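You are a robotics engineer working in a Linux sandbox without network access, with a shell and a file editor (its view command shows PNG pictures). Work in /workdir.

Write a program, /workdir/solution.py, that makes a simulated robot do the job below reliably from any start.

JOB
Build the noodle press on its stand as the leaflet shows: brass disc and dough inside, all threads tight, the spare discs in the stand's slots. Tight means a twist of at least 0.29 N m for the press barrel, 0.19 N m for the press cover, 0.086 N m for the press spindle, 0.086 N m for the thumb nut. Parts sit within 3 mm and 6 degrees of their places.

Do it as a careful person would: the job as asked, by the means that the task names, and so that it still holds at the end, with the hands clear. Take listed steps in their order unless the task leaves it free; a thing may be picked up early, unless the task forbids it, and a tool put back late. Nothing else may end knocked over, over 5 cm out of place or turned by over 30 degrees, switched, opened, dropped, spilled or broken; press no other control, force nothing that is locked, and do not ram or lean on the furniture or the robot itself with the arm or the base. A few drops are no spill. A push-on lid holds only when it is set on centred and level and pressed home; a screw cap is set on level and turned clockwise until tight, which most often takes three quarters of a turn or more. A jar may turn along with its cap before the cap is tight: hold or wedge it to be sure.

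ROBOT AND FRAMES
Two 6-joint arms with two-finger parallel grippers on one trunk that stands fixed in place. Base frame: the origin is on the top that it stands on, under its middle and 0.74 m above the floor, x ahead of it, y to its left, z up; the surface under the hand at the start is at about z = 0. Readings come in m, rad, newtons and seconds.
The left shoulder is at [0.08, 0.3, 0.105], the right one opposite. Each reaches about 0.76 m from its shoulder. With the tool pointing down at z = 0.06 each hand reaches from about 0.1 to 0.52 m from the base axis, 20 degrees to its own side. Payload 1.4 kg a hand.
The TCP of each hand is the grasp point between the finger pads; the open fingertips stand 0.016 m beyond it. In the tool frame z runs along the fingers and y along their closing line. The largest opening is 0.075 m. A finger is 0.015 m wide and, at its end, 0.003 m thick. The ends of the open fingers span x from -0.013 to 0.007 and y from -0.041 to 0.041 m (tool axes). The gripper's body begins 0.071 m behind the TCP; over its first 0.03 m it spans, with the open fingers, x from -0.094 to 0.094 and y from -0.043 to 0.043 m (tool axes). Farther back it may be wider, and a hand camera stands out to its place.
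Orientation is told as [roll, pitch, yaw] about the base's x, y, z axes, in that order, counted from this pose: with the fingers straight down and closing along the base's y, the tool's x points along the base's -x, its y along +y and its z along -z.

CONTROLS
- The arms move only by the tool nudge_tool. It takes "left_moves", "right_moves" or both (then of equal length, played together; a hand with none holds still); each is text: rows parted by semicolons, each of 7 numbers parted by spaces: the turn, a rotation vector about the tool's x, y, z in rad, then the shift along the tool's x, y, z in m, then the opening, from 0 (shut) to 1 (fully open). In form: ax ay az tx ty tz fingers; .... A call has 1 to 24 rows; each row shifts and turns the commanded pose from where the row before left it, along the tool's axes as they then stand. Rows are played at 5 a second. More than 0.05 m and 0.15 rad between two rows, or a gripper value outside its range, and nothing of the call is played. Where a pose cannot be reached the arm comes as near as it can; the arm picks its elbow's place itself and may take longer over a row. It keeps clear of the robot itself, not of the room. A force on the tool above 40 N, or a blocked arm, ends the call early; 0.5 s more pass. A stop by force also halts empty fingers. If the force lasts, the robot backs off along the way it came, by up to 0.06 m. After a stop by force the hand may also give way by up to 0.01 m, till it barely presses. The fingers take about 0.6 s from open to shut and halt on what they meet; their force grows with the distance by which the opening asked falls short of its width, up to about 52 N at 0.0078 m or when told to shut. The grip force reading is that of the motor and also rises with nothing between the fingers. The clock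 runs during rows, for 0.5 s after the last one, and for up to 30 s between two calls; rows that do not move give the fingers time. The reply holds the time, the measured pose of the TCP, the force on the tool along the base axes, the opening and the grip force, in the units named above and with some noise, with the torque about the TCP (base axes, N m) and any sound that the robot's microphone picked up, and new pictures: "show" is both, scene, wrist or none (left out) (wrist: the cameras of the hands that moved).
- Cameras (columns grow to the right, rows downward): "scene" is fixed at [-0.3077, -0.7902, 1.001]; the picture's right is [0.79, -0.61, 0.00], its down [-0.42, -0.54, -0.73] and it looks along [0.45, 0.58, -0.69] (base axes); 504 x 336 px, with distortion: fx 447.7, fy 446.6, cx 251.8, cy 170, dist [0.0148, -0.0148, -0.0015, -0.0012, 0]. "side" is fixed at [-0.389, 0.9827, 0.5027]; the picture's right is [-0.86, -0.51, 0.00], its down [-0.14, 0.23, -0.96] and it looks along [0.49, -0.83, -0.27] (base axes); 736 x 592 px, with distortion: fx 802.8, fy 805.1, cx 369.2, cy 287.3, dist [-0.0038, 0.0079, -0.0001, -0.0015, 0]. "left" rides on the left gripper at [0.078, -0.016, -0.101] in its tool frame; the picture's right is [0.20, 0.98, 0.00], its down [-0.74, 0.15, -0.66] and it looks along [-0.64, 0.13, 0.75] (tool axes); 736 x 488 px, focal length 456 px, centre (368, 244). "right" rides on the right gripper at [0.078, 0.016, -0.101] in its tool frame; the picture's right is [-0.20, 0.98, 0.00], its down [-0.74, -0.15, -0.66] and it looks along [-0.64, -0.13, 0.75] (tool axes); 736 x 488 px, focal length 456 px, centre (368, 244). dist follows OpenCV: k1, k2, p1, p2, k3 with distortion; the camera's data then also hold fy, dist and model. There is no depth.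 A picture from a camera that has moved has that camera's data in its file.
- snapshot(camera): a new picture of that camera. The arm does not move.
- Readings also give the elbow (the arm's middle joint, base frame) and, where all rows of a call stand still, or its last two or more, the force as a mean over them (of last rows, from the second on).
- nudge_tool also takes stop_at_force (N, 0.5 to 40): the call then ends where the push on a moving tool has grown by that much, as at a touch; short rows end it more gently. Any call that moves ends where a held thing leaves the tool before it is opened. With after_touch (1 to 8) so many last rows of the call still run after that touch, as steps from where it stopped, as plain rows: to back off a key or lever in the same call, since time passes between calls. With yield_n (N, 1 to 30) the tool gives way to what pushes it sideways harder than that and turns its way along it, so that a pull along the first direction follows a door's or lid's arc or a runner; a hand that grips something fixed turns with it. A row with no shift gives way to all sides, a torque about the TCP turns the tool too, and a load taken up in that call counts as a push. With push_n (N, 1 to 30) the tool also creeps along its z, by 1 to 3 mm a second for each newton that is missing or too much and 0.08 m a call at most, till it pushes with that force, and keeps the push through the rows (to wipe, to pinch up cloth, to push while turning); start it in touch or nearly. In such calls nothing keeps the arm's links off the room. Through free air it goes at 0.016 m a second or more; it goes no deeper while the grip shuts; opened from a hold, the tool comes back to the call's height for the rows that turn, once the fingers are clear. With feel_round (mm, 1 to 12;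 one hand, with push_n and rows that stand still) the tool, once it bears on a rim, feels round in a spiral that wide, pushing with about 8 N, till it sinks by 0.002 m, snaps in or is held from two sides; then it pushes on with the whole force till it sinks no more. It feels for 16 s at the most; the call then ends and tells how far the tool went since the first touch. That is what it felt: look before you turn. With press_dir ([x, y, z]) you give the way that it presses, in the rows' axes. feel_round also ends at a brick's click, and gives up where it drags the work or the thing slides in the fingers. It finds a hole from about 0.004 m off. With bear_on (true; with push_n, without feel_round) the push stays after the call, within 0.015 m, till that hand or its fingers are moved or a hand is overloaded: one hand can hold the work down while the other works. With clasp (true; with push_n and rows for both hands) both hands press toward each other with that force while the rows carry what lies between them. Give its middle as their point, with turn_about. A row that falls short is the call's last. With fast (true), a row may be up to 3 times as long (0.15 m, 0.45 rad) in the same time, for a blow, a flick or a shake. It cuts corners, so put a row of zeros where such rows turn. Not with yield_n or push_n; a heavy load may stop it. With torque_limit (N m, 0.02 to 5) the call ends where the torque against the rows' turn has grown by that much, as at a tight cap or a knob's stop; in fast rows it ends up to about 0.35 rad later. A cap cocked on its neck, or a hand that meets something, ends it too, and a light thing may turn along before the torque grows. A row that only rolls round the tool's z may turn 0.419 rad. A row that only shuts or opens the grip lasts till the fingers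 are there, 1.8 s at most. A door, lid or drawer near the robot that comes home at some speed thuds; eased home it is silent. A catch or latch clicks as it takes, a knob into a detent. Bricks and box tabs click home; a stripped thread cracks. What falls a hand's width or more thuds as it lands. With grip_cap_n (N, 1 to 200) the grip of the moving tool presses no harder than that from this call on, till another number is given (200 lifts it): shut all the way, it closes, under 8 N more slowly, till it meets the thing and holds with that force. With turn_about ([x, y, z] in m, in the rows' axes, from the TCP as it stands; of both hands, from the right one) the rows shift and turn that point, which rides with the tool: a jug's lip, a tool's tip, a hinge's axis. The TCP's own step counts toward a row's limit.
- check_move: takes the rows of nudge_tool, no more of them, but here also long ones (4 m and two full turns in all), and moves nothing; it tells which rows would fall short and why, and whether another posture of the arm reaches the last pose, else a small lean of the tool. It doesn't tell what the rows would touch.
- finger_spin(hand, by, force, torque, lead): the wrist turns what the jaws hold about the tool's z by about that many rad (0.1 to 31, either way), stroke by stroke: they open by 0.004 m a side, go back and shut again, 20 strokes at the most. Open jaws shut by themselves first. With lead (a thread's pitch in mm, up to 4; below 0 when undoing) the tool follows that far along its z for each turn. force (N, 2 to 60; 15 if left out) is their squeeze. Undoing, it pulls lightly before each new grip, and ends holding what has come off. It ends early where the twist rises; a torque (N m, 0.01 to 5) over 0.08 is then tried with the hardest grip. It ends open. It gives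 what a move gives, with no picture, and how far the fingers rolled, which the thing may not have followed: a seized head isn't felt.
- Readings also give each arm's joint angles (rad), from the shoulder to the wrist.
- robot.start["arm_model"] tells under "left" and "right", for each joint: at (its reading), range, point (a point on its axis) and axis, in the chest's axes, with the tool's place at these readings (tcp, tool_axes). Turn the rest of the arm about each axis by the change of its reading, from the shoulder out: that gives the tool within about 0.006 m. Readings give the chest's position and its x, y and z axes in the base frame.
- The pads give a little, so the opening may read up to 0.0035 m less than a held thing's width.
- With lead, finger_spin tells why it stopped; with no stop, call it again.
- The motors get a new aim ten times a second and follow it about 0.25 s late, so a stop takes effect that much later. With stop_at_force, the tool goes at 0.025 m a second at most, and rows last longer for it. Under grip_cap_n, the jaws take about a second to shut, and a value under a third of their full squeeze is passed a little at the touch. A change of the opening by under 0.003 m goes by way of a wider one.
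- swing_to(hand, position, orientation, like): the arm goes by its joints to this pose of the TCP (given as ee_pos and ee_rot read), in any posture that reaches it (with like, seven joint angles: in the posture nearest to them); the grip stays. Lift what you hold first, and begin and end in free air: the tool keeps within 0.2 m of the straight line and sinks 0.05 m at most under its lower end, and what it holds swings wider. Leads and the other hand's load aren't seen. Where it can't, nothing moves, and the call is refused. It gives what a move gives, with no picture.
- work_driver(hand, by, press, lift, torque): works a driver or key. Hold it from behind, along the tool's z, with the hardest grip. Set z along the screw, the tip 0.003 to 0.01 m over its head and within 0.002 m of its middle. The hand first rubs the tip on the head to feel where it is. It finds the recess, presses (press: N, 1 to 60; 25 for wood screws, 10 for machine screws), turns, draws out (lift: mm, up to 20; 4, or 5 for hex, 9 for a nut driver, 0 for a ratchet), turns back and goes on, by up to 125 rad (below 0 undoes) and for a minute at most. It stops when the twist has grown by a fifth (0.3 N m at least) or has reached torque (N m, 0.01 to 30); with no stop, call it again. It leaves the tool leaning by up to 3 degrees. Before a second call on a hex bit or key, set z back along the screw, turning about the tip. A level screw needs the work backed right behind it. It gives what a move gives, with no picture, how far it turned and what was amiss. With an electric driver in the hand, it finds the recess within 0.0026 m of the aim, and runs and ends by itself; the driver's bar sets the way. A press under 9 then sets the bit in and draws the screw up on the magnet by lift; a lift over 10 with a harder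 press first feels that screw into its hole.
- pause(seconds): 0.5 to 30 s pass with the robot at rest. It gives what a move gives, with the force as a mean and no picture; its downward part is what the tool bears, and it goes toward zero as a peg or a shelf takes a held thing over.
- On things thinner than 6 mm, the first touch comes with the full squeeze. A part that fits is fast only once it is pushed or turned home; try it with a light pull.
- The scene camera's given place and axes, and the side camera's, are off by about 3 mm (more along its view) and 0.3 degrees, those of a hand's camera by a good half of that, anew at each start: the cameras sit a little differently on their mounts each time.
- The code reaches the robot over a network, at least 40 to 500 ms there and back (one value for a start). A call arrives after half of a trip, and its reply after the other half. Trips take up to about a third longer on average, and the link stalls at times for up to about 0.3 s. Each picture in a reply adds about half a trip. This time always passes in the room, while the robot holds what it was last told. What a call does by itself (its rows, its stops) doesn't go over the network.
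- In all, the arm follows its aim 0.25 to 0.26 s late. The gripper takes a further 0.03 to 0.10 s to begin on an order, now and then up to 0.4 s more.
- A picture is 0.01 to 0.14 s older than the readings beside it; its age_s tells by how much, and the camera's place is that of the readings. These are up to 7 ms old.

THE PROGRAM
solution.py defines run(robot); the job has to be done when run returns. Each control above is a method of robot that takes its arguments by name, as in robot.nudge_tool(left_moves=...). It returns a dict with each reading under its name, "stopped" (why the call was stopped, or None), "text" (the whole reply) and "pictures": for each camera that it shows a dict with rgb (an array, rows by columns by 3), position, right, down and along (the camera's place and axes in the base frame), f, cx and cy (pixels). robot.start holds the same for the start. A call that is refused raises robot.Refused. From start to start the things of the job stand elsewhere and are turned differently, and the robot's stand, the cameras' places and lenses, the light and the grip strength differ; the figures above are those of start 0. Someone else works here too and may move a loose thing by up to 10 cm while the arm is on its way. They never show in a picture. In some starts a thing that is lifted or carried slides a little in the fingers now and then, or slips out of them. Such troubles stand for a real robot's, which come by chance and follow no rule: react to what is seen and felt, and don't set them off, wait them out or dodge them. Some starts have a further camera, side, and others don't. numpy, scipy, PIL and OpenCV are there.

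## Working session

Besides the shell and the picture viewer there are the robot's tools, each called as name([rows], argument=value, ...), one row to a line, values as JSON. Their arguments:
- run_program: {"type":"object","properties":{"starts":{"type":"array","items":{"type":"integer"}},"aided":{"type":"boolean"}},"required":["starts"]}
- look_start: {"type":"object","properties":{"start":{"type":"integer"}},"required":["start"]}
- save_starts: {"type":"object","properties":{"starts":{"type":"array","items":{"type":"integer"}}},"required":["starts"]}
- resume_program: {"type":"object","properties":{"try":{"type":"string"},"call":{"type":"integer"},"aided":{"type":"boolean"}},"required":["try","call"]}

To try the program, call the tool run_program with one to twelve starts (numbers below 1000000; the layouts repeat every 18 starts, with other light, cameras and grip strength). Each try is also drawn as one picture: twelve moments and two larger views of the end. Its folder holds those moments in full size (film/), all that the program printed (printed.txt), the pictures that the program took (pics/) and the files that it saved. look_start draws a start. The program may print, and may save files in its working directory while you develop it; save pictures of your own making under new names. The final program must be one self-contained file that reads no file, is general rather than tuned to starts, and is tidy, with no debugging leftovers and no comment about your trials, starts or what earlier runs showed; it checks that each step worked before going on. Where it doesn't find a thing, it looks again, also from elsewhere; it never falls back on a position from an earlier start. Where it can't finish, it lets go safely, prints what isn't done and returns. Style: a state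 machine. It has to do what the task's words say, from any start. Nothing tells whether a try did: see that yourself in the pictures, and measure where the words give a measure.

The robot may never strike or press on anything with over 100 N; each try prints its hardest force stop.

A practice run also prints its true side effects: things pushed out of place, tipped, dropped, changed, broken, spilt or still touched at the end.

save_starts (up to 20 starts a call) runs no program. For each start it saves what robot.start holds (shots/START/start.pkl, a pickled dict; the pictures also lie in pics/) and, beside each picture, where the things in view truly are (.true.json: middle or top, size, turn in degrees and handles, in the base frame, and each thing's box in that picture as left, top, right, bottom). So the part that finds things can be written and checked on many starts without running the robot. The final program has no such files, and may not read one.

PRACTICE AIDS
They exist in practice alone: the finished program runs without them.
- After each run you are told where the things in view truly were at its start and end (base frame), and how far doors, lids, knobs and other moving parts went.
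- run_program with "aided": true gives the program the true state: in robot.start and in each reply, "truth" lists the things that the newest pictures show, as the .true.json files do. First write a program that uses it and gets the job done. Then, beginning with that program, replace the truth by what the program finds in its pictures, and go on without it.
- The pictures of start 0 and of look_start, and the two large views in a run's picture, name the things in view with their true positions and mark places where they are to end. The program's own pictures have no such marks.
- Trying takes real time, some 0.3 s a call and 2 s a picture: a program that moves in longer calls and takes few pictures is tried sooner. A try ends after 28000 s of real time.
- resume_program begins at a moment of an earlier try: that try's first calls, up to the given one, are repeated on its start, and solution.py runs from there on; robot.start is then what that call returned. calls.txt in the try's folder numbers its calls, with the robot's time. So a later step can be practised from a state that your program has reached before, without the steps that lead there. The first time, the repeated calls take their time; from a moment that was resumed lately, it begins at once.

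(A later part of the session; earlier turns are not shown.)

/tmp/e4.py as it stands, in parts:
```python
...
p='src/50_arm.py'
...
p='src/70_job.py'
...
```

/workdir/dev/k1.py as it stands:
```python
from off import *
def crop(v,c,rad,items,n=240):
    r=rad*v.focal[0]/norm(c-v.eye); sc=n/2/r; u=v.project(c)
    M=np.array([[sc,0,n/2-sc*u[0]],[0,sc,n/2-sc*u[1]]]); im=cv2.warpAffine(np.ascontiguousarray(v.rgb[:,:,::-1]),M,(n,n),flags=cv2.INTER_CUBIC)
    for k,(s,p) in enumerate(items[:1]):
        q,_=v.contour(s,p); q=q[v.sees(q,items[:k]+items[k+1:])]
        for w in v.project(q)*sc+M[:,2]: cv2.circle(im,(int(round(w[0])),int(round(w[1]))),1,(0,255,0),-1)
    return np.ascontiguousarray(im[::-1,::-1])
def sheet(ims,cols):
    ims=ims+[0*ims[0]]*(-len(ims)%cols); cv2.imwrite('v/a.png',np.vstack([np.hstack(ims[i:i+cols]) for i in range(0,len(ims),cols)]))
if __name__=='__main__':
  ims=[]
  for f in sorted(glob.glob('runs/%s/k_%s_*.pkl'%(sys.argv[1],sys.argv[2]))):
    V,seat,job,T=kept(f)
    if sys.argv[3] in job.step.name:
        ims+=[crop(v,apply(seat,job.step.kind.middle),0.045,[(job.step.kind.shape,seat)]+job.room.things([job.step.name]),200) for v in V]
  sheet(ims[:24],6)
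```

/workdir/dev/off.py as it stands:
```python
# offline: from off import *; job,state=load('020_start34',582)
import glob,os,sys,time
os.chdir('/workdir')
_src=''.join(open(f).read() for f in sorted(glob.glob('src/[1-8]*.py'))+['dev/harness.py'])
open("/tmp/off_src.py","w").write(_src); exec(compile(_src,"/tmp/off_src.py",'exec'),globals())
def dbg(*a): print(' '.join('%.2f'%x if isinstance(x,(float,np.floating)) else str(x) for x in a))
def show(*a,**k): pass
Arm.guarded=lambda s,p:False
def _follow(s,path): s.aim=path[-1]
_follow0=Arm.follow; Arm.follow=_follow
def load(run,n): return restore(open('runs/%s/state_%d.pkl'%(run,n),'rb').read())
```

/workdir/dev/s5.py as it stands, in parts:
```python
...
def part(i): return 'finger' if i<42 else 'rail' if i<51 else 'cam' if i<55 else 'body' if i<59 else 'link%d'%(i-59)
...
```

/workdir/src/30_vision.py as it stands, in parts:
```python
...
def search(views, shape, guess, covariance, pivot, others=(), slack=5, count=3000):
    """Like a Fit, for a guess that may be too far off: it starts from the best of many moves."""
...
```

```bash
cd /workdir; cat dev/harness.py dev/y1.py dev/mock.py dev/ed.py; ls dev runs | head -150
```

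```text
# ---- development harness ----
import pickle,base64,zlib,traceback,time,os
np.set_printoptions(precision=2,suppress=True,linewidth=200)
U=np.array([MM]*3+[DEG]*3)
class Proxy:
    def __init__(s,r,n=0): s.r=r;s.start=r.start;s.Refused=r.Refused;s.n=n;s.t=r.start.get('time',0);s.truth={};s.note(r.start)
    def note(s,x):
        s.t=x.get('time',s.t)
        for t in x.get('truth') or []:
            o=s.truth.get(t['name']); s.truth[t['name']]=t
            if o and not (JOB[0] and JOB[0].step and JOB[0].step.name==t['name'] and STATE_[0]!='pick') and 'pakoda' not in t['name'] and norm(np.subtract(o['centre'],t['centre']))>0.0035: dbg('  !! MOVED',t['name'],o['centre'],t['centre'],t['yaw'],t['tilt'])
    def __getattr__(s,k):
        f=getattr(s.r,k)
        def g(**a):
            x=f(**a);s.n+=1;s.note(x);s.last=x
            for line in x.get('text','').split('\n'):
                if k!='check_move' and any(w in line.lower() for w in('sound','heard','stopp','short','reach','clear of')): dbg('  !!',line[:300])
            return x
        return g
P_=None;JOB=[None];BUSY=set();LOG=[];SHOWN=[0]
def dbg(*a):
    LOG.append('%4d %5.0f '%(P_.n,P_.t)+' '.join('%.2f'%x if isinstance(x,(float,np.floating)) else str(x) for x in a))
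    open('log.txt','a').write(LOG[-1]+'\n')
def show(tag,views,items,size=None):
    ims=[]
    sh,pl=items[0]; pts=apply(pl,sh.rows[:,:3]); c=(pts.max(0)+pts.min(0))/2; rad=size or max(norm(pts-c,axis=1).max()*1.5,0.035)
    for v in views[-3:]:
        r=rad*v.focal[0]/norm(c-v.eye); sc=160/r; u=v.project(c)
        M=np.array([[sc,0,160-sc*u[0]],[0,sc,160-sc*u[1]]]); im=cv2.warpAffine(np.ascontiguousarray(v.rgb[:,:,::-1]),M,(320,320),flags=cv2.INTER_CUBIC)
        for k,(s,p) in enumerate(items):
            q,_=v.contour(s,p); q=q[v.sees(q,items[:k]+items[k+1:])]
            for w in v.project(q)*sc+M[:,2]: cv2.circle(im,(int(round(w[0])),int(round(w[1]))),1,[(0,255,0),(255,0,255),(255,255,0)][k%3],-1)
        im=np.ascontiguousarray(im[::-1,::-1]); cv2.putText(im,'%d %s'%(P_.n,tag),(3,14),0,0.5,(0,0,255),1); ims.append(im)
    SHOWN[0]+=1; cv2.imwrite('d%04d_%03d_%s.jpg'%(P_.n,SHOWN[0],tag),np.hstack(ims))
def keep(tag,views,extra):
    o=[]
    for v in views:
        o.append((cv2.imencode('.jpg',v.rgb,[1,97])[1],cv2.imencode('.png',v.free)[1],v.camera,v.focal,v.centre,v.lens))
    seen={}; flatten(JOB[0],seen)
    pickle.dump((o,extra,zlib.compress(pickle.dumps((P_.n,seen,id(JOB[0]),STATE_[0],P_.truth)))),open('k_%s_%d.pkl'%(tag,P_.n),'wb'))
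def kept(path):
    o,extra,blob=pickle.load(open(path,'rb')); V=[]
    for r,f,*rest in o:
        v=View.__new__(View); v.rgb=cv2.imdecode(r,1); v.free=cv2.imdecode(f,0); v.camera,v.focal,v.centre,v.lens=rest; v.edge_maps={}; V.append(v)
    return V,extra,restore(blob)[0],pickle.loads(zlib.decompress(blob))[-1]
STATE_=['']
import io
CLS={c.__name__:c for c in(Job,Worker,Room,Eyes,Planner,Calibration)}
def flatten(o,seen):
    if o is P_: return ('@',)
    if isinstance(o,Step): return ('@step',o.name)
    if isinstance(o,Kind): return ('@kind',[k for k in KINDS if KINDS[k] is o][0])
    if isinstance(o,Grip): return ('@grip',tuple(o))
    if type(o).__name__ in CLS:
        if id(o) not in seen: seen[id(o)]=None; seen[id(o)]=(type(o).__name__,{k:flatten(v,seen) for k,v in o.__dict__.items()})
        return ('@obj',id(o))
    if isinstance(o,dict): return {k:flatten(v,seen) for k,v in o.items() if k!='pictures'}
    if isinstance(o,(list,tuple)): return [flatten(v,seen) for v in o]
    return o
def inflate(seen,root):
    objs={i:CLS[c].__new__(CLS[c]) for i,(c,d) in seen.items()}
    def f(o):
        if isinstance(o,tuple): return P_ if o[0]=='@' else [s for s in STEPS if s.name==o[1]][0] if o[0]=='@step' else KINDS[o[1]] if o[0]=='@kind' else Grip(*o[1]) if o[0]=='@grip' else objs[o[1]]
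        if isinstance(o,dict): return {k:f(v) for k,v in o.items()}
        return [f(v) for v in o] if isinstance(o,list) else o
    for i,(c,d) in seen.items(): objs[i].__dict__.update(DEFAULTS.get(c,{})); objs[i].__dict__.update(f(d))
    return objs[root]
DEFAULTS={}
HOOKS=[]
def mark(job,state):
    JOB[0]=job; STATE_[0]=state.__name__; seen={}; flatten(job,seen)
    dbg('==',state.__name__,job.step and job.step.name,'real %.0f'%(time.time()-T0))
    if state.__name__ not in('find','wake'): open('state_%d.pkl'%P_.n,'wb').write(zlib.compress(pickle.dumps((P_.n,seen,id(job),state.__name__,P_.truth))))
    for h in HOOKS: h(job,state)
def restore(blob):
    n,seen,root,name,truth=pickle.loads(zlib.decompress(blob))
    if P_: P_.n=n; P_.truth={**truth,**P_.truth}
    job=inflate(seen,root); return job,getattr(job,name)
def tell(*names):
    o=[]
    for n in names:
        t=P_.truth.get(n)
        if t: o+=[n[-7:],(np.array(t['centre'][:2]+t['foot_top_z'])*1e3).round().astype(int),'yaw %d tilt %d'%(t['yaw'],t['tilt'])]
    if o: dbg('  TRUTH',*o)
T0=time.time()
SENT=[];_send=Arm.send
def send_(s,commands,**k):
    before=s.angles
    try: return _send(s,commands,**k)
    finally:
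        with open('sent.pkl','ab') as f: pickle.dump((P_.n,s.hand,getattr(s,'load',None),STATE_[0],np.array(commands),before,s.angles,s.aim,{q:s.reply[s.hand+'_'+q] for q in('wrist_force','torque','grip_width','grasp_force')}),f)
Arm.send=send_
def run(robot):
    global P_
    P_=Proxy(robot)
    try:
        if 'STATE' in globals(): job,state=restore(base64.b64decode(STATE))
        else: job=Job(P_); state=job.wake
        job.run(state)
    except Exception: dbg(traceback.format_exc()); print(LOG[-1][-200:])
    dbg('real',time.time()-T0,'cpu',time.process_time())
def lost_hook(job,state):
    if state.__name__=='choose_step' and job.step and job.step.name not in SPARES and job.step.name in P_.truth:
        if norm(np.array(P_.truth[job.step.name]['centre'][:2])-job.room.stand[:2,3])>0.03: raise RuntimeError('LOST')
HOOKS.append(lost_hook)
def budget_hook(job,state):
    if job.setbacks>3 or job.states>40: raise RuntimeError('BUDGET')
HOOKS.append(budget_hook)
# dry run of the whole state machine with a kinematic robot and no vision: mock.py "layouts" seed
import off,sys
from off import *
sys.path.insert(0,'/workdir'); import tools_truth
Arm.send=off._send; Arm.follow=off._follow0
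from leaflets import LEAFLETS
def leaflet(lay,board):
    x,y,a=LEAFLETS.get(lay,(board[0,3]+0.26,board[1,3],-90)); return [pose([x,y,0])@about(Z,(a+90)*DEG)@pose([-0.104,0,0])@LEAFLET_LEAN]
class Fake:
    class Refused(Exception): pass
    def __init__(s):
        s.start=pickle.load(open('shots/0/start.pkl','rb')); s.r=dict(s.start); s.t=0; s.n=0; s.job=None
    def nudge_tool(s,grip_cap_n=None,fast=False,torque_limit=None,**m):
        (k,rows),=m.items(); h=k.split('_')[0]; arm=[a for a in s.job.arms if a.hand==h][0]; job=s.job
        rows=rows.split(';'); assert len(rows)<=24; s.t+=0.2*len(rows)+0.8; s.n+=1
        t=chain(h,arm.aim)[0]; s.r=dict(s.r); s.r[h+'_ee_pos']=t[:3,3]; s.r[h+'_ee_rot']=Rotation.from_matrix(t[:3,:3]@FINGERS_DOWN).as_euler('xyz')
        s.r[h+'_grip_width']=arm.opening or (job.grip.width if job.grip else 0); s.r[h+'_torque']=[0,0,1]; s.r['text']=''
        s.r['stopped']='torque' if torque_limit and job.placed and job.turns>(job.step.let_go-job.step.seat)/job.step.thread.lead-0.3 else None
        return s.r
def dry(lay,seed,verbose=False):
    rng=np.random.default_rng(seed*100+lay); T={t['name']:t for t in tools_truth.truth(lay)}; out=[]
    board=pose(np.array(T[BRASS]['centre'])*[1,1,0]-[.01,.165,0]); R=Fake(); job=R.job=Job(R)
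    def log(*a):
        if verbose: print(*a)
        if a[0]=='grasp': out.append('%s%d/%.0f'%(a[1][0],a[5],a[7]))
        if a[0]=='stroke' and isinstance(a[2],str): out.append('S%s%d,%d/%.0f'%(a[2][0],a[4],a[5],a[1]))
        if a[0]=='way' and (a[1]<20 or a[2]): out.append('w%d%s'%(a[1],'~'*a[2]))
        if a[0]=='SETBACK': out.append('!!'+str(a[1]))
    off.dbg=log; off.tell=off.keep=lambda *a:0
    def mark(j,st):
        if st.__name__=='find' and not j.setbacks: out.append('|'+j.step.name.split()[-1][:3])
    off.mark=mark; off.print=lambda *a:0
    job.room=Room(board); job.eyes=E=Eyes(job.room,job.arms)
    for a in job.arms: a.room=job.room; a.calibration.values[:6]=rng.normal(0,0.025,6); a.aim=a.solve(a.parked); a.send([a.aim])
    def seek():
        job.room.leaflets=leaflet(lay,board)
        for n in list(job.room.lost):
            t=T[n]; job.room.put(n,pose(t['centre'])@about(Z,t['yaw']*DEG)@about(X,t['tilt']*DEG)@pose(-KINDS[n].middle))
    def square(arm):
        place=job.room.places[SPINDLE]; top=apply(place,SQUARE.high*Z)
        out.append('sq%d'%len(E.square_views(arm,top))); job.room.put(SPINDLE,place@about(Z,rng.uniform(0,1.57)))
    w=job.watch
    def watch(tools,sides):
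        v=w(tools,sides)
        if len(v)<len(sides): out.append('W%d'%len(v))
        return v
    job.watch=watch
    E.seek_lost=seek; E.look=E.refit=E.track_stand=lambda *a:None; E.see_load=E.seated=lambda *a:1; E.sight=lambda *a:np.eye(4); E.see_square=square
    E.locate=lambda st,v,g:type('F',(),dict(place=g[0],score=.5,merit=.5))
    t=time.time(); job.run(job.choose_step)
    print(lay,len(job.room.mounted),' '.join(out),'%.0fs cpu%.0f'%(R.t,time.time()-t),flush=True)
if __name__=='__main__':
    for lay in eval(sys.argv[1]): dry(lay,int(sys.argv[2]),len(sys.argv)>3)
def sub(p,old,new,cnt=1):
    s=open(p).read(); assert old in s,(p,old); open(p,'w').write(s.replace(old,new,cnt))
def between(p,a,b,new):
    s=open(p).read(); i=s.index(a); j=s.index(b,i) if b else len(s); open(p,'w').write(s[:i]+new+s[j:])
dev:
b.py
ba.py
base0.py
cams.pkl
ed.py
f1.py
f2.py
fake.py
fr.py
g1.py
g2.py
g3.py
g4.py
g5.py
g6.py
guard.pkl
h1.py
h2.py
harness.py
ik0.py
k.py
k1.py
k2.py
k3.py
k4.py
k5.py
k6.py
kin.pkl
lay.py
leaflets.py
lf.py
lib.py
m2.py
m3.py
m4.py
mock.py
o1
o2
off.py
p1.py
p2.py
s1.py
s2.py
s3.py
s4.py
s5.py
s6.py
s7.py
s8.py
s9.py
t1.py
t2.py
t3.py
t4.py
t5.py
t6.py
w1.py
w2.py
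w3.py
x1.py
x2.py
x3.py
x4.py
x5.py
x6.py
x7.py
y1.py
y2.py

runs:
002_start0
003_start0
004_start12
005_start12
006_start12
006_start30
007_start12
008_start12
009_start12
010_start13
011_start1
011_start11
011_start13
012_start1
013_start1
014_start1
014_start29
014_start49
015_start1
016_start1
017_start1
017_start10
017_start11
017_start13
018_start108
018_start110
018_start111
018_start112
018_start113
018_start114
018_start115
018_start116
018_start117
018_start120
018_start123
018_start125
019_start0
019_start1
020_start19
020_start31
020_start34
020_start47
021_start18
021_start19
021_start20
021_start21
021_start26
021_start27
021_start28
021_start31
021_start33
021_start34
021_start35
021_start47
022_start18
022_start19
022_start21
022_start27
022_start28
022_start31
022_start34
022_start47
023_start18
023_start19
023_start21
023_start28
023_start31
023_start34
023_start35
023_start47
```

```bash
cd /workdir; cat dev/off.py dev/k6.py dev/k4.py; grep -n "==" runs/023_start19/log.txt | awk '{print $2,$3,$5,$6,$7}' | tr '\n' ';' | cut -c1-5000
```

```text
# offline: from off import *; job,state=load('020_start34',582)
import glob,os,sys,time
os.chdir('/workdir')
_src=''.join(open(f).read() for f in sorted(glob.glob('src/[1-8]*.py'))+['dev/harness.py'])
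open("/tmp/off_src.py","w").write(_src); exec(compile(_src,"/tmp/off_src.py",'exec'),globals())
def dbg(*a): print(' '.join('%.2f'%x if isinstance(x,(float,np.floating)) else str(x) for x in a))
def show(*a,**k): pass
Arm.guarded=lambda s,p:False
def _follow(s,path): s.aim=path[-1]
_follow0=Arm.follow; Arm.follow=_follow
def load(run,n): return restore(open('runs/%s/state_%d.pkl'%(run,n),'rb').read())
from k1 import *
import off,re
def ev(f):
    V,base,job,T=kept(f); run=f.split('/')[1]; n=int(f.split('_')[-1][:-4]); st=job.step; room=job.room; G=[]; t0=time.time()
    off.dbg=lambda *a:G.append(a); off.tell=lambda *a:0
    room.move_stand(room.board@STAND_ON_BOARD@inv(room.stand)); base=st.base(room)
    h=T[st.name]['centre'][2]-st.kind.middle[2]-base[2,3]; room.put(st.name,shifted(base,h*Z))
    pl,m=job.eyes.locate(st,shifted(base,(h+(n%3-1)*2*MM)*Z),V)
    k=n%2; fake=np.array([3*MM,-4*MM,0,0,0,3*DEG])*k
    room.move_stand(twisted(np.eye(4),fake,room.stand[:3,3])); job.eyes.track_stand(V); s=[g for g in G if g[0]=='stand'][0]
    print(st.name.split()[-1],run[-2:],n,'dh %.1f m %.2f'%(((pl-base)[2,3]-h)/MM,m),'fake',k,'%.2f %.2f %d'%s[1:4],'%.1f %.1f %.1f'%tuple((s[4]+fake/U)[[0,1,5]]),'yaw',T['press stand']['yaw']+90,'%.1fs'%(time.time()-t0),flush=True)
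for f in sorted(glob.glob('runs/%s/k_gauge_*.pkl'%sys.argv[2]))[int(sys.argv[1])::2]: ev(f)
from k1 import *
import off,re
def ev(f):
    V,held,job,T=kept(f); run=f.split('/')[1]; n=int(f.split('_')[-1][:-4]); st=job.step; arm=job.arm
    L=open('runs/%s/log.txt'%run).read().split('\n'); i=max(k for k,l in enumerate(L) if '== pick' in l and int(l[:4])<=n)
    H=[l for l in L[i:] if 'in hand' in l and int(l[:4])<=n]
    if len(H)>3: return
    old=[l for l in L[i:] if 'sighted' in l][0]; num=lambda l:np.array(re.search(r'\[(.*?)\]',l).group(1).split(),float)*U
    par=st.parent or 'press stand'
    pc=job.room.middle(par) if st.parent else apply(job.room.stand,np.array([0,-.045,0]))
    off_=(np.array(T[par]['centre'])-pc)*[1,1,0]
    def err(P): return (apply(P,st.kind.middle)+off_-T[st.name]['centre'])/MM,norm(lean_of(P))/DEG
    e0=err(twisted(np.eye(4),num(old),st.entry(job.room))@held)
    for l in H[::-1]: arm.held=inv(twisted(np.eye(4),num(l),PAD))@arm.held
    arm.held=job.grip.centred(arm.held); G=[]
    off.dbg=lambda *a:G.append(a)
    for _ in range(2): job.eyes.see_load(arm,V[-1])
    e1=err(job.eyes.sight(arm,st,V)@arm.tool@arm.held)
    print(st.name[-7:].replace(' ','_'),run[-2:],'old %5.1f %5.1f %5.1f t %.1f'%(*e0[0],e0[1]),'new %5.1f %5.1f %5.1f t %.1f'%(*e1[0],e1[1]),'true',abs(wrap(T[st.name]['tilt'],90)),'gain %.2f %.2f'%(G[0][5],G[1][5]),flush=True)
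for f in sorted(glob.glob('runs/%s/k_aim_*.pkl'%sys.argv[2]))[int(sys.argv[1])::2]: ev(f)
0 0 wake None real;10 11 choose_step None real;10 11 find six-sided ring;84 108 pick six-sided ring;99 157 carry six-sided ring;101 163 aim six-sided ring;110 174 insert six-sided ring;124 193 check six-sided ring;126 193 choose_step six-sided ring;126 193 find brass disc;126 193 pick brass disc;142 216 carry brass disc;144 220 aim brass disc;153 231 insert brass disc;161 244 check brass disc;163 244 choose_step brass disc;163 244 find press barrel;163 244 pick press barrel;179 268 carry press barrel;181 273 aim press barrel;190 285 insert press barrel;200 299 start_thread press barrel;204 307 take_stance press barrel;213 324 screw press barrel;232 371 screw press barrel;251 418 screw press barrel;260 432 tighten press barrel;278 455 check press barrel;280 455 choose_step press barrel;280 455 find dough roll;280 455 pick dough roll;295 478 carry dough roll;297 483 aim dough roll;306 494 insert dough roll;329 522 check dough roll;333 524 choose_step dough roll;333 524 find piston real;333 524 pick piston real;348 548 carry piston real;350 553 aim piston real;359 564 insert piston real;376 587 check piston real;380 589 choose_step piston real;380 589 find press cover;380 589 pick press cover;395 613 carry press cover;397 619 aim press cover;406 631 insert press cover;417 646 start_thread press cover;421 655 take_stance press cover;429 665 screw press cover;448 714 screw press cover;467 763 screw press cover;476 775 tighten press cover;493 797 check press cover;495 797 choose_step press cover;495 797 find press spindle;495 797 pick press spindle;511 821 carry press spindle;513 825 aim press spindle;522 838 insert press spindle;532 852 start_thread press spindle;536 860 take_stance press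 spindle;546 876 screw press spindle;565 924 screw press spindle;584 972 screw press spindle;603 1018 screw press spindle;622 1066 screw press spindle;631 1084 tighten press spindle;656 1115 screw press spindle;665 1126 tighten press spindle;690 1156 screw press spindle;699 1168 tighten press spindle;720 1194 check press spindle;722 1194 choose_step press spindle;722 1194 find cross handle;731 1205 pick cross handle;746 1235 carry cross handle;746 1235 regrip cross handle;762 1258 pick cross handle;777 1281 carry cross handle;779 1287 aim cross handle;788 1298 insert cross handle;881 1410 recover cross handle;884 1416 carry cross handle;886 1418 aim cross handle;895 1429 insert cross handle;914 1454 check cross handle;916 1454 choose_step cross handle;916 1454 find thumb nut;916 1454 pick thumb nut;932 1479 carry thumb nut;934 1484 aim thumb nut;943 1494 insert thumb nut;953 1509 start_thread thumb nut;957 1518 take_stance thumb nut;965 1529 screw thumb nut;984 1578 screw thumb nut;1627 == thumb nut real;1674 == thumb nut real;1722 == thumb nut real;1768 == thumb nut real;1816 == thumb nut real;1843 == thumb nut real;1873 == thumb nut real;1885 == thumb nut real;1900 == thumb nut real;1900 == thumb nut real;1900 == steel disc real;1900 == steel disc real;1923 == steel disc real;1928 == steel disc real;1957 == steel disc real;1979 == steel disc real;1979 == steel disc real;1979 == copper disc real;1979 == copper disc real;2003 == copper disc real;2007 == copper disc real;2023 == copper disc real;2045 == copper disc real;2045 == copper disc real;2045 == black disc real;2045 == black disc real;2069 == black disc real;2076 == black disc real;2088 == black disc real;2111 == black disc real;2111 == black disc real;2111 == None real 2789;
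```

```bash
cd /workdir; awk '$1>=779 && $1<=916' runs/023_start19/log.txt | grep -v -E "creep|cal |aligned" | cut -c1-190 | head -90
```

```text
 779  1287 == aim cross handle real 1718
 780  1287 in hand 0.58 126 [ 0.13 -0.18 -0.15 -0.8   0.04  0.88] width 19.10
 782  1290 way 25.00 False 10
 785  1293 way 25.00 False 10
 787  1298 stand 0.47 1218 [ 1.43  1.28 -0.    0.   -0.   -0.34] was [39.68 23.29]
 787  1298   TRUTH s stand [380  30  12  49] yaw -91 tilt 0
 788  1298 in hand 0.57 126 [ 0.02 -0.01 -0.06 -0.05  0.03  0.06] width 19.10
 788  1298   sight 0.52 218 [ 0.2  -0.28  0.52  1.01  0.22  0.5 ]
 788  1298   sight 0.41 221 [-0.56 -1.94  0.64 -0.02  0.17  0.73]
 788  1298   sight 0.57 126 [-2.49  0.6   1.04 -0.03 -0.11  0.01]
 788  1298 sighted [-0.46  0.16  0.5   0.49  0.03  0.32] +- [0.37 0.3  0.21 0.41 0.31 0.4 ]
 788  1298 == insert cross handle real 1736
 793  1306   TRUTH  handle [382  74 224 234] yaw 173 tilt 0 spindle [381  75 122 225] yaw -97 tilt 0
 800  1314   lowered 3.50 [ 0.69 -0.98  9.62 -0.61 -0.74  0.25]
 805  1321   TRUTH  handle [382  75 225 236] yaw 173 tilt 0 spindle [381  75 122 225] yaw -97 tilt 0
 812  1329   lowered 3.50 [ 0.29  0.52  9.89 -0.38 -0.61 -0.02]
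 817  1335   TRUTH  handle [383  74 226 236] yaw 174 tilt 0 spindle [381  75 122 225] yaw -97 tilt 0
 824  1343   lowered 3.50 [ 0.9   0.   10.26 -0.73 -0.54 -0.14]
 829  1350   TRUTH  handle [383  75 223 234] yaw 172 tilt 0 spindle [381  75 122 225] yaw -97 tilt 0
 836  1357   lowered 3.50 [ 0.39 -0.31  9.45 -0.71 -0.71  0.2 ]
 841  1364   TRUTH  handle [382  75 226 237] yaw 174 tilt 0 spindle [381  75 122 225] yaw -97 tilt 0
 849  1372   lowered 1.00 [ 0.51  0.25  8.5  -0.5  -0.96 -0.13]
 854  1379   TRUTH  handle [383  73 225 236] yaw 171 tilt 0 spindle [381  75 122 225] yaw -97 tilt 0
 857  1382   lowered 13.50 [ 0.24 -0.03 20.76 -0.71 -0.79 -0.04]
 862  1389   TRUTH  handle [382  76 224 235] yaw 175 tilt 1 spindle [381  75 122 225] yaw -97 tilt 0
 869  1396   lowered 3.50 [ 0.11 -0.89  9.15 -1.03 -0.6   0.16]
 874  1403   TRUTH  handle [381  73 224 235] yaw 171 tilt 0 spindle [381  75 122 225] yaw -97 tilt 0
 881  1410   lowered 3.50 [ 1.75 -0.39 10.21 -0.74 -0.72 -0.18]
 881  1410 SETBACK the cross handle doesn't go in
 881  1410 == recover cross handle real 1875
 883  1413 way 25.00 False 11
 884  1416 == carry cross handle real 1881
 885  1416 way 25.00 False 2
 886  1418 == aim cross handle real 1883
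 887  1418 in hand 0.56 126 [-0.23  0.03  0.33  0.28 -0.03 -0.26] width 19.10
 889  1421 way 25.00 False 10
 892  1424 way 25.00 False 10
 894  1429 stand 0.49 1197 [ 0.01  0.08 -0.    0.   -0.   -0.16] was [41.11 24.57]
 894  1429   TRUTH s stand [380  30  12  49] yaw -91 tilt 0
 895  1429 in hand 0.58 126 [ 0.23  0.   -0.36  0.25  0.02 -0.23] width 19.10
 895  1429   sight 0.51 218 [0.52 0.4  0.52 0.57 0.4  0.78]
 895  1429   sight 0.37 222 [-1.04 -3.41  0.84 -1.02  0.25  0.75]
 895  1429   sight 0.58 126 [-2.61  0.95  1.23 -0.06 -0.02 -0.01]
 895  1429 sighted [-0.5   0.46  0.59  0.05  0.11  0.33] +- [0.38 0.3  0.21 0.4  0.31 0.4 ]
 895  1429 == insert cross handle real 1899
 900  1438   TRUTH  handle [383  75 224 235] yaw 173 tilt 1 spindle [381  75 122 225] yaw -97 tilt 0
 911  1449   lowered -6.50 [-0.74  0.98 -0.1  -0.65 -0.55 -0.01]
 911  1449   TRUTH  handle [382  75 203 215] yaw 173 tilt 1 spindle [381  75 122 225] yaw -97 tilt 0
 914  1454 == check cross handle real 1931
 916  1454 stand 0.51 503 [ 0.47  1.27 -0.    0.    0.    0.22] was [41.11 24.57]
 916  1454   TRUTH s stand [380  30  12  49] yaw -91 tilt 0
 916  1454 locate cross handle 0.42 385 [ 0.9   0.83 83.1 ] [-0.17 -1.96] yaw 173.12 [0.42] [385]
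 916  1454   TRUTH  handle [382  75 204 214] yaw 173 tilt 0
 916  1454 seated [ 0.89  0.65  0.1   1.96 -0.17 -0.01]
 916  1454 == choose_step cross handle real 1933
 916  1454 == find thumb nut real 1933
 916  1454 == pick thumb nut real 1933
 916  1454 grasp left grip 10 pitch 37.97 total 1.10 take 0.88 min 0.70 0.17 relays 0
```

```bash
cd /workdir; for r in 47 31 18 21; do echo == $r; awk '/== aim cross/{f=1} /== choose_step cross/{f=0} f' runs/023_start$r/log.txt | grep -E "sighted|lowered|SETBACK|seated" | cut -c1-150 | head -24; done
```

```text
== 47
 780  1051 sighted [-3.79 -0.5   2.13  2.94  1.14 -0.14] +- [0.37 0.3  0.21 0.4  0.32 0.43]
 796  1067   lowered -6.51 [-0.1   1.35  1.38  0.54 -0.62  0.2 ]
 801  1071 seated [ 0.85 -0.44  0.19  0.91 -0.06 -0.01]
== 31
 923  1515 sighted [-0.12 -0.36  0.07 -0.18  0.12 -0.44] +- [0.35 0.27 0.21 0.35 0.37 0.43]
 936  1532   lowered 1.01 [ 0.46  0.25  8.39 -0.79 -0.71  0.24]
 944  1542   lowered 13.51 [ 1.1  -1.04 19.88 -0.8  -0.69 -0.09]
 952  1552   lowered 13.51 [ 0.96 -0.6  19.73 -0.8  -0.91  0.06]
 965  1567   lowered 1.00 [-0.16 -0.01  8.28 -0.65 -0.66  0.01]
 973  1578   lowered 13.51 [ 1.67 -1.51 19.6  -0.55 -0.74  0.1 ]
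 981  1588   lowered 13.51 [ 1.29 -1.58 19.46 -0.52 -0.44 -0.02]
 994  1603   lowered 1.00 [ 1.09 -1.2   8.51 -1.13 -0.73 -0.05]
1002  1613   lowered 13.51 [ 0.45 -2.15 19.82 -1.05 -0.53 -0.26]
1002  1613 SETBACK the cross handle doesn't go in
1016  1632 sighted [ 1.2  -1.92  0.81  0.05 -0.12 -0.13] +- [0.34 0.27 0.21 0.35 0.37 0.42]
1028  1649   lowered 3.50 [ 1.66 -0.21  9.45 -0.56 -0.74  0.27]
1040  1664   lowered 3.50 [ 1.31 -0.31  9.73 -0.86 -0.6   0.05]
1052  1678   lowered 3.50 [-0.06  0.2   9.39 -0.57 -0.87  0.17]
1064  1693   lowered 3.50 [ 0.57 -1.93  9.41 -0.69 -0.74 -0.08]
1072  1703   lowered 13.50 [ 0.52 -0.13 20.38 -0.88 -0.64  0.1 ]
1084  1717   lowered 3.50 [ 0.74 -0.4   9.8  -0.61 -0.59  0.11]
1096  1732   lowered 3.50 [ 0.6  -0.8   9.56 -0.58 -0.7  -0.  ]
1104  1742   lowered 13.50 [ 0.86 -1.29 21.65 -1.06 -0.93 -0.  ]
1104  1742 SETBACK the cross handle doesn't go in
1118  1762 sighted [-0.67 -2.37  0.45  0.02  0.04  0.11] +- [0.34 0.27 0.21 0.35 0.36 0.43]
1134  1783   lowered -6.50 [ 0.32  0.71 -0.32 -0.51 -0.39 -0.12]
1139  1788 seated [ 0.28 -0.87  0.01 -0.6   0.96 -0.45]
== 18
 801  1073 sighted [-0.3   0.23  0.38  0.29  0.35  0.21] +- [0.32 0.3  0.23 0.42 0.33 0.42]
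 814  1085   lowered 1.01 [-0.03  0.06  8.07  0.62 -0.98  0.05]
 830  1099   lowered -6.49 [-0.64  0.5  -0.67  0.88 -0.76 -0.02]
 835  1102 seated [-0.18  0.13  0.24 -1.32 -0.32 -0.25]
== 21
 798  1383 sighted [-0.28 -2.15  0.43 -0.16  0.42 -0.05] +- [0.29 0.31 0.21 0.33 0.4  0.41]
 814  1404   lowered -6.50 [-0.08 -0.56  0.52 -0.7  -0.82 -0.05]
 819  1409 seated [ 0.71 -0.38  0.08  1.03 -3.18 -0.25]
```

```bash
cd /workdir; for r in runs/023_* runs/019_* runs/016_* runs/015_* runs/020_*; do echo $r $(tail -1 $r/log.txt | cut -c1-80); done; ps aux --sort=-%mem | head -5 | cut -c1-150; df -h /workdir | tail -1
```

```text
runs/023_start18 1215 1683 real 2400.73 cpu 196.68
runs/023_start19 1284 2127 real 2799.27 cpu 180.69
runs/023_start21 1123 1833 real 2476.99 cpu 144.89
runs/023_start28 855 1248 real 1395.84 cpu 167.26
runs/023_start31 1519 2508 real 3228.44 cpu 203.68
runs/023_start34 581 844 real 1155.05 cpu 84.60
runs/023_start35 841 1124 real 1567.81 cpu 160.22
runs/023_start47 1165 1663 real 2391.69 cpu 197.40
runs/019_start0 0 0 real 300.08 cpu 6.10
runs/019_start1 0 0 real 300.78 cpu 6.12
runs/016_start1 276 366 real 372.23 cpu 2.94
runs/015_start1 155 249 real 36.13 cpu 1.28
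runs/020_start19 384 649 real 948.11 cpu 68.39
runs/020_start31 325 568 real 840.12 cpu 62.21
runs/020_start34 601 1083 real 1625.86 cpu 77.68
runs/020_start47 373 499 real 854.01 cpu 91.16
USER       PID %CPU %MEM    VSZ   RSS TTY      STAT START   TIME COMMAND
root         1  0.5  0.3  66276 14136 ?        S<Ll 13:13   2:00 /process_api --firecracker-init --addr 0.0.0.0:2024 --max-ws-buffer-size 32768 --bloc
agent    23529  0.0  0.1   7112  4168 ?        R    19:49   0:00 ps aux --sort=-%mem
agent      444  0.0  0.0   6208  3804 ?        Ss   13:14   0:00 bash /dev/fd/3
/dev/vda        252G  4.7G   77G   6% /
```

```bash
cd /workdir; for r in 19 47 31 18 21 35 28 34; do echo "== $r"; grep -E "== insert|lowered|SETBACK" runs/023_start$r/log.txt | awk '/== insert/{printf "\n%s %s:", $5,$6} /lowered/{gsub(/[\[\]]/," "); printf " %.0f", $7} /SETBACK/{printf " [%s %s %s %s %s %s]",$4,$5,$6,$7,$8,$9}' | tr '\n' '|'; echo; done | cut -c1-900
```

```text
== 19
|six-sided ring: -0|brass disc:|press barrel: -0|dough roll: -4|piston real: -5|press cover: -0|press spindle: -1 1|cross handle: 10 10 10 9 8 21 9 10 [the cross handle doesn't go in]|cross handle: -0|thumb nut: 1|steel disc: -1|copper disc: -1|black disc: -1
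== 47
|six-sided ring: -0|brass disc:|press barrel: 0|dough roll: -2|piston real: 15 -4|press cover: -0|press spindle: -1 2|cross handle: 1 [the thumb nut isn't where it]|thumb nut: 1|steel disc: -1|copper disc: -1|black disc: -1
== 31
|six-sided ring: 0|brass disc:|press barrel: -0|dough roll: -2|piston real: -4|press cover: -0 [the press cover doesn't sit in]|press spindle: -1 [the press spindle doesn't sit in] [stopped in row 3 (left hand):] 3|cross handle: 8 20 20 8 20 19 9 20 [the cross handle doesn't go in]|cross handle: 9 10 9 9 20 10 10 22 [the cross handle doesn't go in]|cross handle: -0|thumb nut: 1|steel disc: 3|copper disc: -1|black disc: -1
== 18
|six-sided ring: 1|brass disc:|press barrel: -0|dough roll: -2|piston real: -2|press cover: -0|press spindle: -1 -1|cross handle: 8 -1 0|thumb nut: 1|steel disc: -1 [the right arm fell short ]|copper disc: -1|black disc: -1
== 21
|six-sided ring: -0|brass disc:|press barrel: 0|dough roll: -2|piston real: -3|press cover: -0|press spindle: -2 -3|cross handle: 1|thumb nut: 10 9 9 8 9 8 9 8 [the thumb nut doesn't go in]|thumb nut: 8 8 8 8 8 8 8 8 [the thumb nut doesn't go in]|thumb nut: 5 5 5 5 5 5 5 5 [the thumb nut doesn't go in]|thumb nut: 6 6 6 6 6 6 6 6 [the thumb nut doesn't go in]
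== 35
|six-sided ring: 1|brass disc:|press barrel: 0|dough roll: 29 28 [stopped in row 1 (left hand):] -4|piston real: -2|press cover: 0 [stopped in row 2 (right hand):]|press spindle: -1 3 [no hand can take the cross] [no hand can take the cross] [no hand can take the cross] [no hand can take the cross]
== 28
|six-sided ring: -1|brass disc: [the brass disc doesn't go in]|brass disc:|press barrel: -0|dough roll: -2|piston real: -5|press cover: -4 [the press cover isn't on its] [the press cover isn't in sight] [the press cover isn't in sight] [the press cover isn't in sight]
== 34
|six-sided ring: 1|brass disc:|press barrel: -0|dough roll: -2|piston real: 25 24 24 25 24 25 24 24 [the piston doesn't go in ]|piston real: 25 25 25 25 24 24 25 25 [the piston doesn't go in ]|piston real: 25 25 26 25 25 25 26 25 [the piston doesn't go in ]|piston real: 26 26 25 26 26 26 26 25 [the piston doesn't go in ]
```

```bash
cd /workdir; grep -h -B3 -A1 "SETBACK stopped" runs/023_start{31,35}/log.txt | cut -c1-220; awk '/== tighten press spindle/{f=1} /== choose_step press spindle/{f=0} f' runs/023_start19/log.txt | grep -E "twist|==|stroke" | cut -c1-110 | awk 'NR%3==1' | head -30; awk '/== tighten thumb/{f=1} /== choose_step thumb/{f=0} f' runs/023_start19/log.txt | grep -E "twist|==|stroke|TRUTH" | cut -c1-130 | awk 'NR%5<2' | head -30
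```

```text
 816  1354 == screw press spindle real 1795
 818  1357 cal left 0.00 0 [ 0. -0.  0.  0. -0. -0.]
 820  1362   !! stopped in row 3 (left hand): the held thing left the tool; the commanded pose is now the measured one
 820  1362 SETBACK stopped in row 3 (left hand): the held thing left the tool; the commanded pose is now the measured one
 820  1362 == recover press spindle real 1801
--
 318   405   creep 0.50 [-0.72 -0.28  1.15 -0.04 -0.02 -0.1 ] [ 1.01  5.83 -5.07  2.3   6.05  2.87]
 319   406   creep 0.75 [-0.6   0.36  0.41  0.13  0.2  -0.04] [ 1.65  6.37 -3.66  0.74  6.27  2.93]
 320   407   !! stopped in row 1 (left hand): the held thing left the tool; the commanded pose is now the measured one
 320   407 SETBACK stopped in row 1 (left hand): the held thing left the tool; the commanded pose is now the measured one
 320   407 == recover dough roll real 570
--
 498   644 == screw press cover real 867
 500   645 cal right 0.54 133 [-0.08  0.12  0.03 -0.06  0.1   0.05]
 502   649   !! stopped in row 2 (right hand): the held thing left the tool; the commanded pose is now the measured one
 502   649 SETBACK stopped in row 2 (right hand): the held thing left the tool; the commanded pose is now the measured one
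 502   649 == recover press cover real 872
 631  1084 == tighten press spindle real 1427
 636  1091 twist 2.40 0.05 [1.1, -2.7, 2.9] 1.35
 639  1094 twist 4.80 0.02 [0.1, -1.6, 4.7] 3.86
 642  1098 twist 7.20 0.05 [1.1, -1.4, 2.8] 6.43
 645  1101 twist 9.60 0.05 [-0.1, -1.7, 4.3] 8.55
 648  1104 twist 12.00 0.08 [-1.7, -0.6, 2.7] 10.98
 651  1107 twist 14.40 0.02 [1.7, -1.0, 2.1] 13.12
 656  1115 == screw press spindle real 1479
 668  1131 twist 0.80 0.02 [1.6, -1.2, 4.7] -0.12
 671  1134 twist 3.20 0.24 [1.6, -4.8, 3.9] 2.14
 674  1137 twist 5.60 0.15 [0.4, -2.1, 1.9] 4.42
 677  1141 twist 8.00 0.07 [0.4, -1.8, 3.1] 6.80
 680  1144 twist 10.40 0.10 [2.7, -3.6, 3.5] 9.10
 683  1147 twist 12.80 0.09 [-0.6, -1.1, 2.0] 11.58
 686  1150 twist 15.20 0.10 [0.3, -1.6, 2.1] 13.60
 694  1162 stroke 3.96 True 0.72 T -0.11 w 23.40
 703  1174 twist 1.60 0.00 [0.4, 0.1, 4.3] 0.54
 706  1177 twist 4.00 0.10 [-0.1, -1.8, 2.8] 2.92
 709  1180 twist 6.40 0.06 [-0.5, -1.6, 3.4] 5.36
 712  1184 twist 8.80 0.11 [2.5, -2.3, 4.3] 7.84
 715  1187 twist 11.20 0.24 [-0.3, -2.5, 2.1] 9.91
 720  1194 == check press spindle real 1625
1093  1843 == tighten thumb nut real 2470
1097  1849   TRUTH umb nut [381  76 214 234] yaw -158 tilt 0 s stand [380  30  12  49] yaw -91 tilt 0
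1098  1850 twist 2.40 0.19 [1.2, -3.4, 4.2] 1.42
1100  1852 twist 4.00 0.09 [1.5, -3.7, 3.4] 3.20
1100  1852   TRUTH umb nut [381  76 214 234] yaw -161 tilt 0 s stand [380  30  12  49] yaw -91 tilt 0
1102  1854   TRUTH umb nut [381  76 214 234] yaw -162 tilt 0 s stand [380  30  12  49] yaw -91 tilt 0
1103  1855 twist 6.40 0.17 [1.5, -2.5, 3.9] 5.36
1105  1857 twist 8.00 0.15 [0.5, -2.7, 2.0] 6.94
1105  1857   TRUTH umb nut [382  76 214 234] yaw -165 tilt 0 s stand [380  30  12  49] yaw -91 tilt 0
1107  1860   TRUTH umb nut [382  76 214 234] yaw -166 tilt 0 s stand [380  30  12  49] yaw -91 tilt 0
1108  1861 twist 10.40 0.13 [1.8, -5.2, 4.3] 9.04
1110  1863 twist 12.00 0.26 [0.5, -3.5, 4.4] 10.53
1110  1863   TRUTH umb nut [382  76 214 234] yaw -169 tilt 0 s stand [380  30  12  49] yaw -91 tilt 0
1112  1865   TRUTH umb nut [381  76 214 234] yaw -170 tilt 0 s stand [380  30  12  49] yaw -91 tilt 0
1113  1866 twist 14.40 0.22 [0.4, -3.9, 3.7] 12.92
1115  1868 twist 16.00 0.25 [1.8, -2.6, 3.1] 14.21
1115  1868   TRUTH umb nut [382  76 214 234] yaw -172 tilt 0 s stand [380  30  12  49] yaw -91 tilt 0
1126  1881   TRUTH s stand [380  30  12  49] yaw -91 tilt 0
1126  1881   TRUTH umb nut [381  75 214 233] yaw -172 tilt 0
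1131  1891 twist 1.60 0.26 [-0.5, -3.2, 4.3] 0.27
1131  1891   TRUTH umb nut [381  76 214 234] yaw -173 tilt 0 s stand [380  30  12  49] yaw -91 tilt 0
1133  1893   TRUTH umb nut [381  76 214 234] yaw -173 tilt 0 s stand [380  30  12  49] yaw -91 tilt 0
1134  1894 twist 4.00 0.25 [1.1, -2.7, 2.9] 2.64
1136  1896 twist 5.60 0.29 [-0.2, -2.7, 3.9] 4.22
1136  1896   TRUTH umb nut [382  76 214 234] yaw -175 tilt 0 s stand [380  30  12  49] yaw -91 tilt 0
```

```bash
cd /workdir; awk '$1>=770 && $1<=850' runs/023_start31/log.txt | grep -v -E "creep|aligned|twist " | grep -v "TRUTH spindle.*s stand" | cut -c1-150 | head -70; grep -E "^ *[0-9]+ +[0-9]+ stroke [0-9.]+ (left|right)" runs/023_*/log.txt | cut -c10-100 | awk '{print $1,$5,$6,$8,$9}' | tr '\n' ';'
```

```text
 776  1299 == screw press spindle real 1719
 778  1301 cal right 0.35 114 [ 1.09 -0.81 -0.68  0.11 -0.39 -0.1 ]
 780  1305   !! stopped in row 2 (right hand): the torque grew by the amount asked; the commanded pose is now the measured one
 780  1305 stroke 3.80 True 0.93 T -0.06 w 23.60
 783  1307 cal right 0.13 130 [-0.41 -0.03 -0.05  0.03 -0.04  0.01]
 784  1307 cal left 0.40 979 [ 1.37 -1.97 -4.81 -0.31  0.56 -0.18]
 784  1307 stand 0.47 849 [-0.34  3.21  0.    0.   -0.    0.63] was [43.27 20.27]
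 784  1307   TRUTH s stand [ 379 -120   12   49] yaw -92 tilt 0
 784  1307 locate press spindle 0.32 521 [0.4  2.16 9.35] [-0.86  0.15] yaw -2.39 [0.24 0.25 0.32] [587, 562, 521]
 784  1307   TRUTH spindle [380 -75 122 225] yaw -42 tilt 0
 785  1311 == tighten press spindle real 1734
 802  1333 == check press spindle real 1777
 803  1333 cal right 0.00 0 [-0.  0. -0. -0.  0.  0.]
 804  1333 cal left 0.24 960 [-0.1  -0.58  1.03  0.26 -0.03 -0.21]
 804  1333 stand 0.47 852 [ 0.54 -0.62  0.    0.   -0.   -0.4 ] was [42.92 23.48]
 804  1333   TRUTH s stand [ 379 -121   12   49] yaw -92 tilt 0
 804  1333 locate press spindle 0.17 527 [0.2  2.28 5.74] [-0.22 -1.25] yaw -2.78 [0.17] [527]
 804  1333   TRUTH spindle [381 -76 122 225] yaw -47 tilt 0
 804  1333 seated [-0.    1.14  0.23  1.27 -0.21 -1.39]
 804  1333 SETBACK the press spindle doesn't sit in its place
 804  1333 == recover press spindle real 1779
 806  1337 == take_stance press spindle real 1781
 807  1337 cal right 0.00 0 [ 0. -0.  0. -0. -0. -0.]
 808  1337 cal left 0.24 965 [-0.13 -0.39  0.26  0.16  0.01 -0.18]
 808  1337 stand 0.47 854 [ 0.63 -0.62  0.    0.   -0.   -0.39] was [42.92 23.48]
 808  1337   TRUTH s stand [ 379 -121   12   49] yaw -92 tilt 0
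 808  1337 locate press spindle 0.31 555 [0.46 1.4  9.63] [-0.56 -0.83] yaw -2.73 [0.31 0.23 0.31] [555, 538, 556]
 808  1337   TRUTH spindle [381 -76 122 225] yaw -47 tilt 0
 808  1337 stroke 2.45 left pitch 60.00 120.00
 809  1337 way 25.00 False 10
 811  1343 way 25.00 False 11
 813  1347 cal right 0.48 765 [ 3.35 -2.74  0.28  0.1  -0.08  0.57]
 814  1347 way 25.00 True 21
 816  1354 cal left 0.00 0 [ 0.  0. -0. -0. -0. -0.]
 816  1354 == screw press spindle real 1795
 818  1357 cal left 0.00 0 [ 0. -0.  0.  0. -0. -0.]
 820  1362   !! stopped in row 3 (left hand): the held thing left the tool; the commanded pose is now the measured one
 820  1362 SETBACK stopped in row 3 (left hand): the held thing left the tool; the commanded pose is now the measured one
 820  1362 == recover press spindle real 1801
 823  1367 == take_stance press spindle real 1808
 824  1367 cal left 0.00 0 [ 0.  0. -0. -0. -0. -0.]
 825  1367 cal right 0.49 766 [ 2.55 -2.1  -0.32  0.12 -0.06  0.69]
 825  1367 stand 0.50 677 [-2.47  1.23 -0.   -0.    0.   -1.07] was [42.92 23.48]
 825  1367   TRUTH s stand [ 379 -121   12   49] yaw -92 tilt 0
 825  1367 locate press spindle 0.32 542 [-1.3   0.12  5.07] [ 1.03 -0.2 ] yaw -3.35 [0.15 0.32 0.13] [552, 542, 550]
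 825  1367   TRUTH spindle [381 -76 122 225] yaw -46 tilt 0
 825  1367 stroke 2.43 left pitch 60.00 120.00
 826  1367 way 25.00 False 4
 828  1372 cal right 0.51 919 [-0.51 -0.7   0.28 -0.04  0.05  0.07]
 829  1372 way 25.00 False 3
 831  1375 cal left 0.00 0 [ 0.  0.  0. -0.  0.  0.]
 831  1375 == screw press spindle real 1816
 833  1378 cal left 0.48 134 [-0.25 -0.21 -0.87  0.42 -0.27  0.01]
 835  1382   !! stopped in row 2 (left hand): the torque grew by the amount asked; the commanded pose is now the measured one
 835  1382 stroke 3.80 True 0.61 T -0.09 w 23.60
 838  1385 cal left 0.44 130 [ 0.17  0.2  -0.62  0.45 -0.23  0.02]
 839  1385 cal right 0.51 921 [-0.18 -0.43 -0.37 -0.02  0.1   0.15]
 839  1385 stand 0.49 845 [ 0.12  0.13 -0.   -0.   -0.   -0.26] was [40.44 24.7 ]
 839  1385   TRUTH s stand [ 379 -121   12   49] yaw -92 tilt 0
 839  1385 locate press spindle 0.27 542 [-1.41 -0.33  3.73] [2.43 0.16] yaw -4.21 [0.27 0.26 0.16] [542, 551, 570]
 839  1385   TRUTH spindle [381 -75 122 225] yaw -45 tilt 0
 840  1389 == tighten press spindle real 1833
start18/log.txt: 1.76 right 8.00 160.00;start18/log.txt: 2.07 right 22.00 140.00;start18/log.txt: 2.52 right 60.00 120.00;start18/log.txt: 3.08 right 52.00 110.00;start19/log.txt: 2.14 left 30.00 130.00;start19/log.txt: 2.30 left 45.00 130.00;start19/log.txt: 2.54 left 60.00 110.00;start19/log.txt: 3.17 left 60.00 110.00;start21/log.txt: 2.10 left 30.00 130.00;start21/log.txt: 2.29 left 37.00 130.00;start21/log.txt: 2.54 right 60.00 120.00;start28/log.txt: 1.66 right 8.00 160.00;start31/log.txt: 2.03 right 22.00 130.00;start31/log.txt: 2.20 right 37.00 130.00;start31/log.txt: 2.22 right 37.00 130.00;start31/log.txt: 2.51 right 52.00 110.00;start31/log.txt: 2.45 left 60.00 120.00;start31/log.txt: 2.43 left 60.00 120.00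;start31/log.txt:1183 right pitch 110.00 ;start34/log.txt: 2.08 right 30.00 130.00;start35/log.txt: 2.07 right 30.00 130.00;start35/log.txt: 2.23 right 37.00 130.00;start35/log.txt: 2.25 right 37.00 130.00;start35/log.txt: 2.52 right 52.00 110.00;start47/log.txt: 2.18 left 45.00 130.00;start47/log.txt: 2.31 right 37.00 120.00;start47/log.txt: 2.49 right 60.00 120.00;start47/log.txt: 3.12 right 60.00 110.00;
```

```bash
cd /workdir; cat > dev/q1.py <<'E'
import re,sys,glob,numpy as np
for f in sorted(glob.glob('runs/%s/log.txt'%sys.argv[1])):
    st=None;D={};hand=None
    for l in open(f):
        m=re.search(r'== (\w+) (.*) real',l)
        if m: st,part=m.groups();k=0
        m=re.search(r'stroke [\d.]+ (left|right)',l)
        if m: hand=m.group(1)
        m=re.search(r'cal (\w+) ([\d.]+) (\d+) \[(.*)\]',l)
        if m and st=='screw' and m.group(1)==hand:
            D.setdefault((part.split()[-1],k),[]).append([float(m.group(2)),int(m.group(3))]+[float(x) for x in m.group(4).split()[:3]]);k+=1
    print(f[-10:-8],' | '.join('%s%d %.2f %d: %.1f %.1f %.1f'%(p[:3],k,*np.median(v,0)) for (p,k),v in D.items()))
E
python3 dev/q1.py '023_*'
```

```text
18 bar0 0.52 409: 0.1 -0.2 0.4 | bar1 0.50 432: -0.1 0.0 0.1 | cov0 0.59 284: -0.2 0.4 0.1 | cov1 0.56 518: -0.1 0.1 -0.3 | spi0 0.39 14: -0.0 0.0 0.0 | spi1 0.37 58: 0.0 0.2 -0.1 | nut0 0.47 363: 0.4 -0.1 0.7 | nut1 0.44 337: 0.8 -1.0 0.6
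19 bar0 0.50 219: -0.4 1.3 0.1 | bar1 0.59 295: -0.7 0.1 0.4 | cov0 0.71 95: -0.1 1.5 -0.4 | cov1 0.75 187: -0.3 0.1 -0.1 | spi0 0.33 11: 0.0 0.2 0.0 | spi1 0.46 36: 0.0 0.0 -0.7 | nut0 0.38 389: 0.5 1.2 0.9 | nut1 0.42 384: 0.4 1.2 0.5
21 bar0 0.59 187: -0.3 1.0 -0.3 | bar1 0.59 291: 0.1 -0.0 0.1 | cov0 0.68 104: 0.8 0.8 -0.8 | cov1 0.65 244: -0.1 -0.3 -0.1 | spi0 0.32 5: 0.0 0.1 0.2 | spi1 0.21 2: 0.0 0.0 0.0
28 bar0 0.53 376: 0.2 -0.2 0.4 | bar1 0.54 364: -0.9 0.5 0.1
31 bar0 0.52 274: -0.7 0.6 0.3 | bar1 0.53 556: -0.3 0.3 0.1 | cov0 0.39 168: 0.0 0.1 0.1 | cov1 0.40 180: -0.0 -0.5 0.4 | spi0 0.34 54: -0.1 0.1 0.1 | spi1 0.39 111: 0.2 0.1 0.0 | nut0 0.33 361: 0.1 1.5 1.0 | nut1 0.32 316: -0.4 1.0 1.0
34 bar0 0.55 222: -0.7 0.0 0.1 | bar1 0.55 506: -0.0 -0.2 -0.1
35 bar0 0.57 204: -0.8 -0.1 0.3 | bar1 0.55 485: -0.9 0.8 -0.0 | cov0 0.52 143: 0.1 0.6 0.1 | cov1 0.34 382: -0.1 0.6 0.1 | spi0 0.46 9: -0.0 0.1 0.4 | spi1 0.46 49: -0.0 0.2 -0.0
47 bar0 0.65 100: -0.7 1.4 0.1 | bar1 0.61 316: -0.3 0.1 0.5 | cov0 0.59 185: 0.1 0.5 -0.1 | cov1 0.61 396: 1.4 -0.2 -0.5 | spi0 0.21 18: -0.1 0.0 -0.2 | spi1 0.39 63: 0.0 0.1 -0.2 | nut0 0.39 403: 0.0 1.1 0.8 | nut1 0.49 331: 0.8 -0.7 0.6
```

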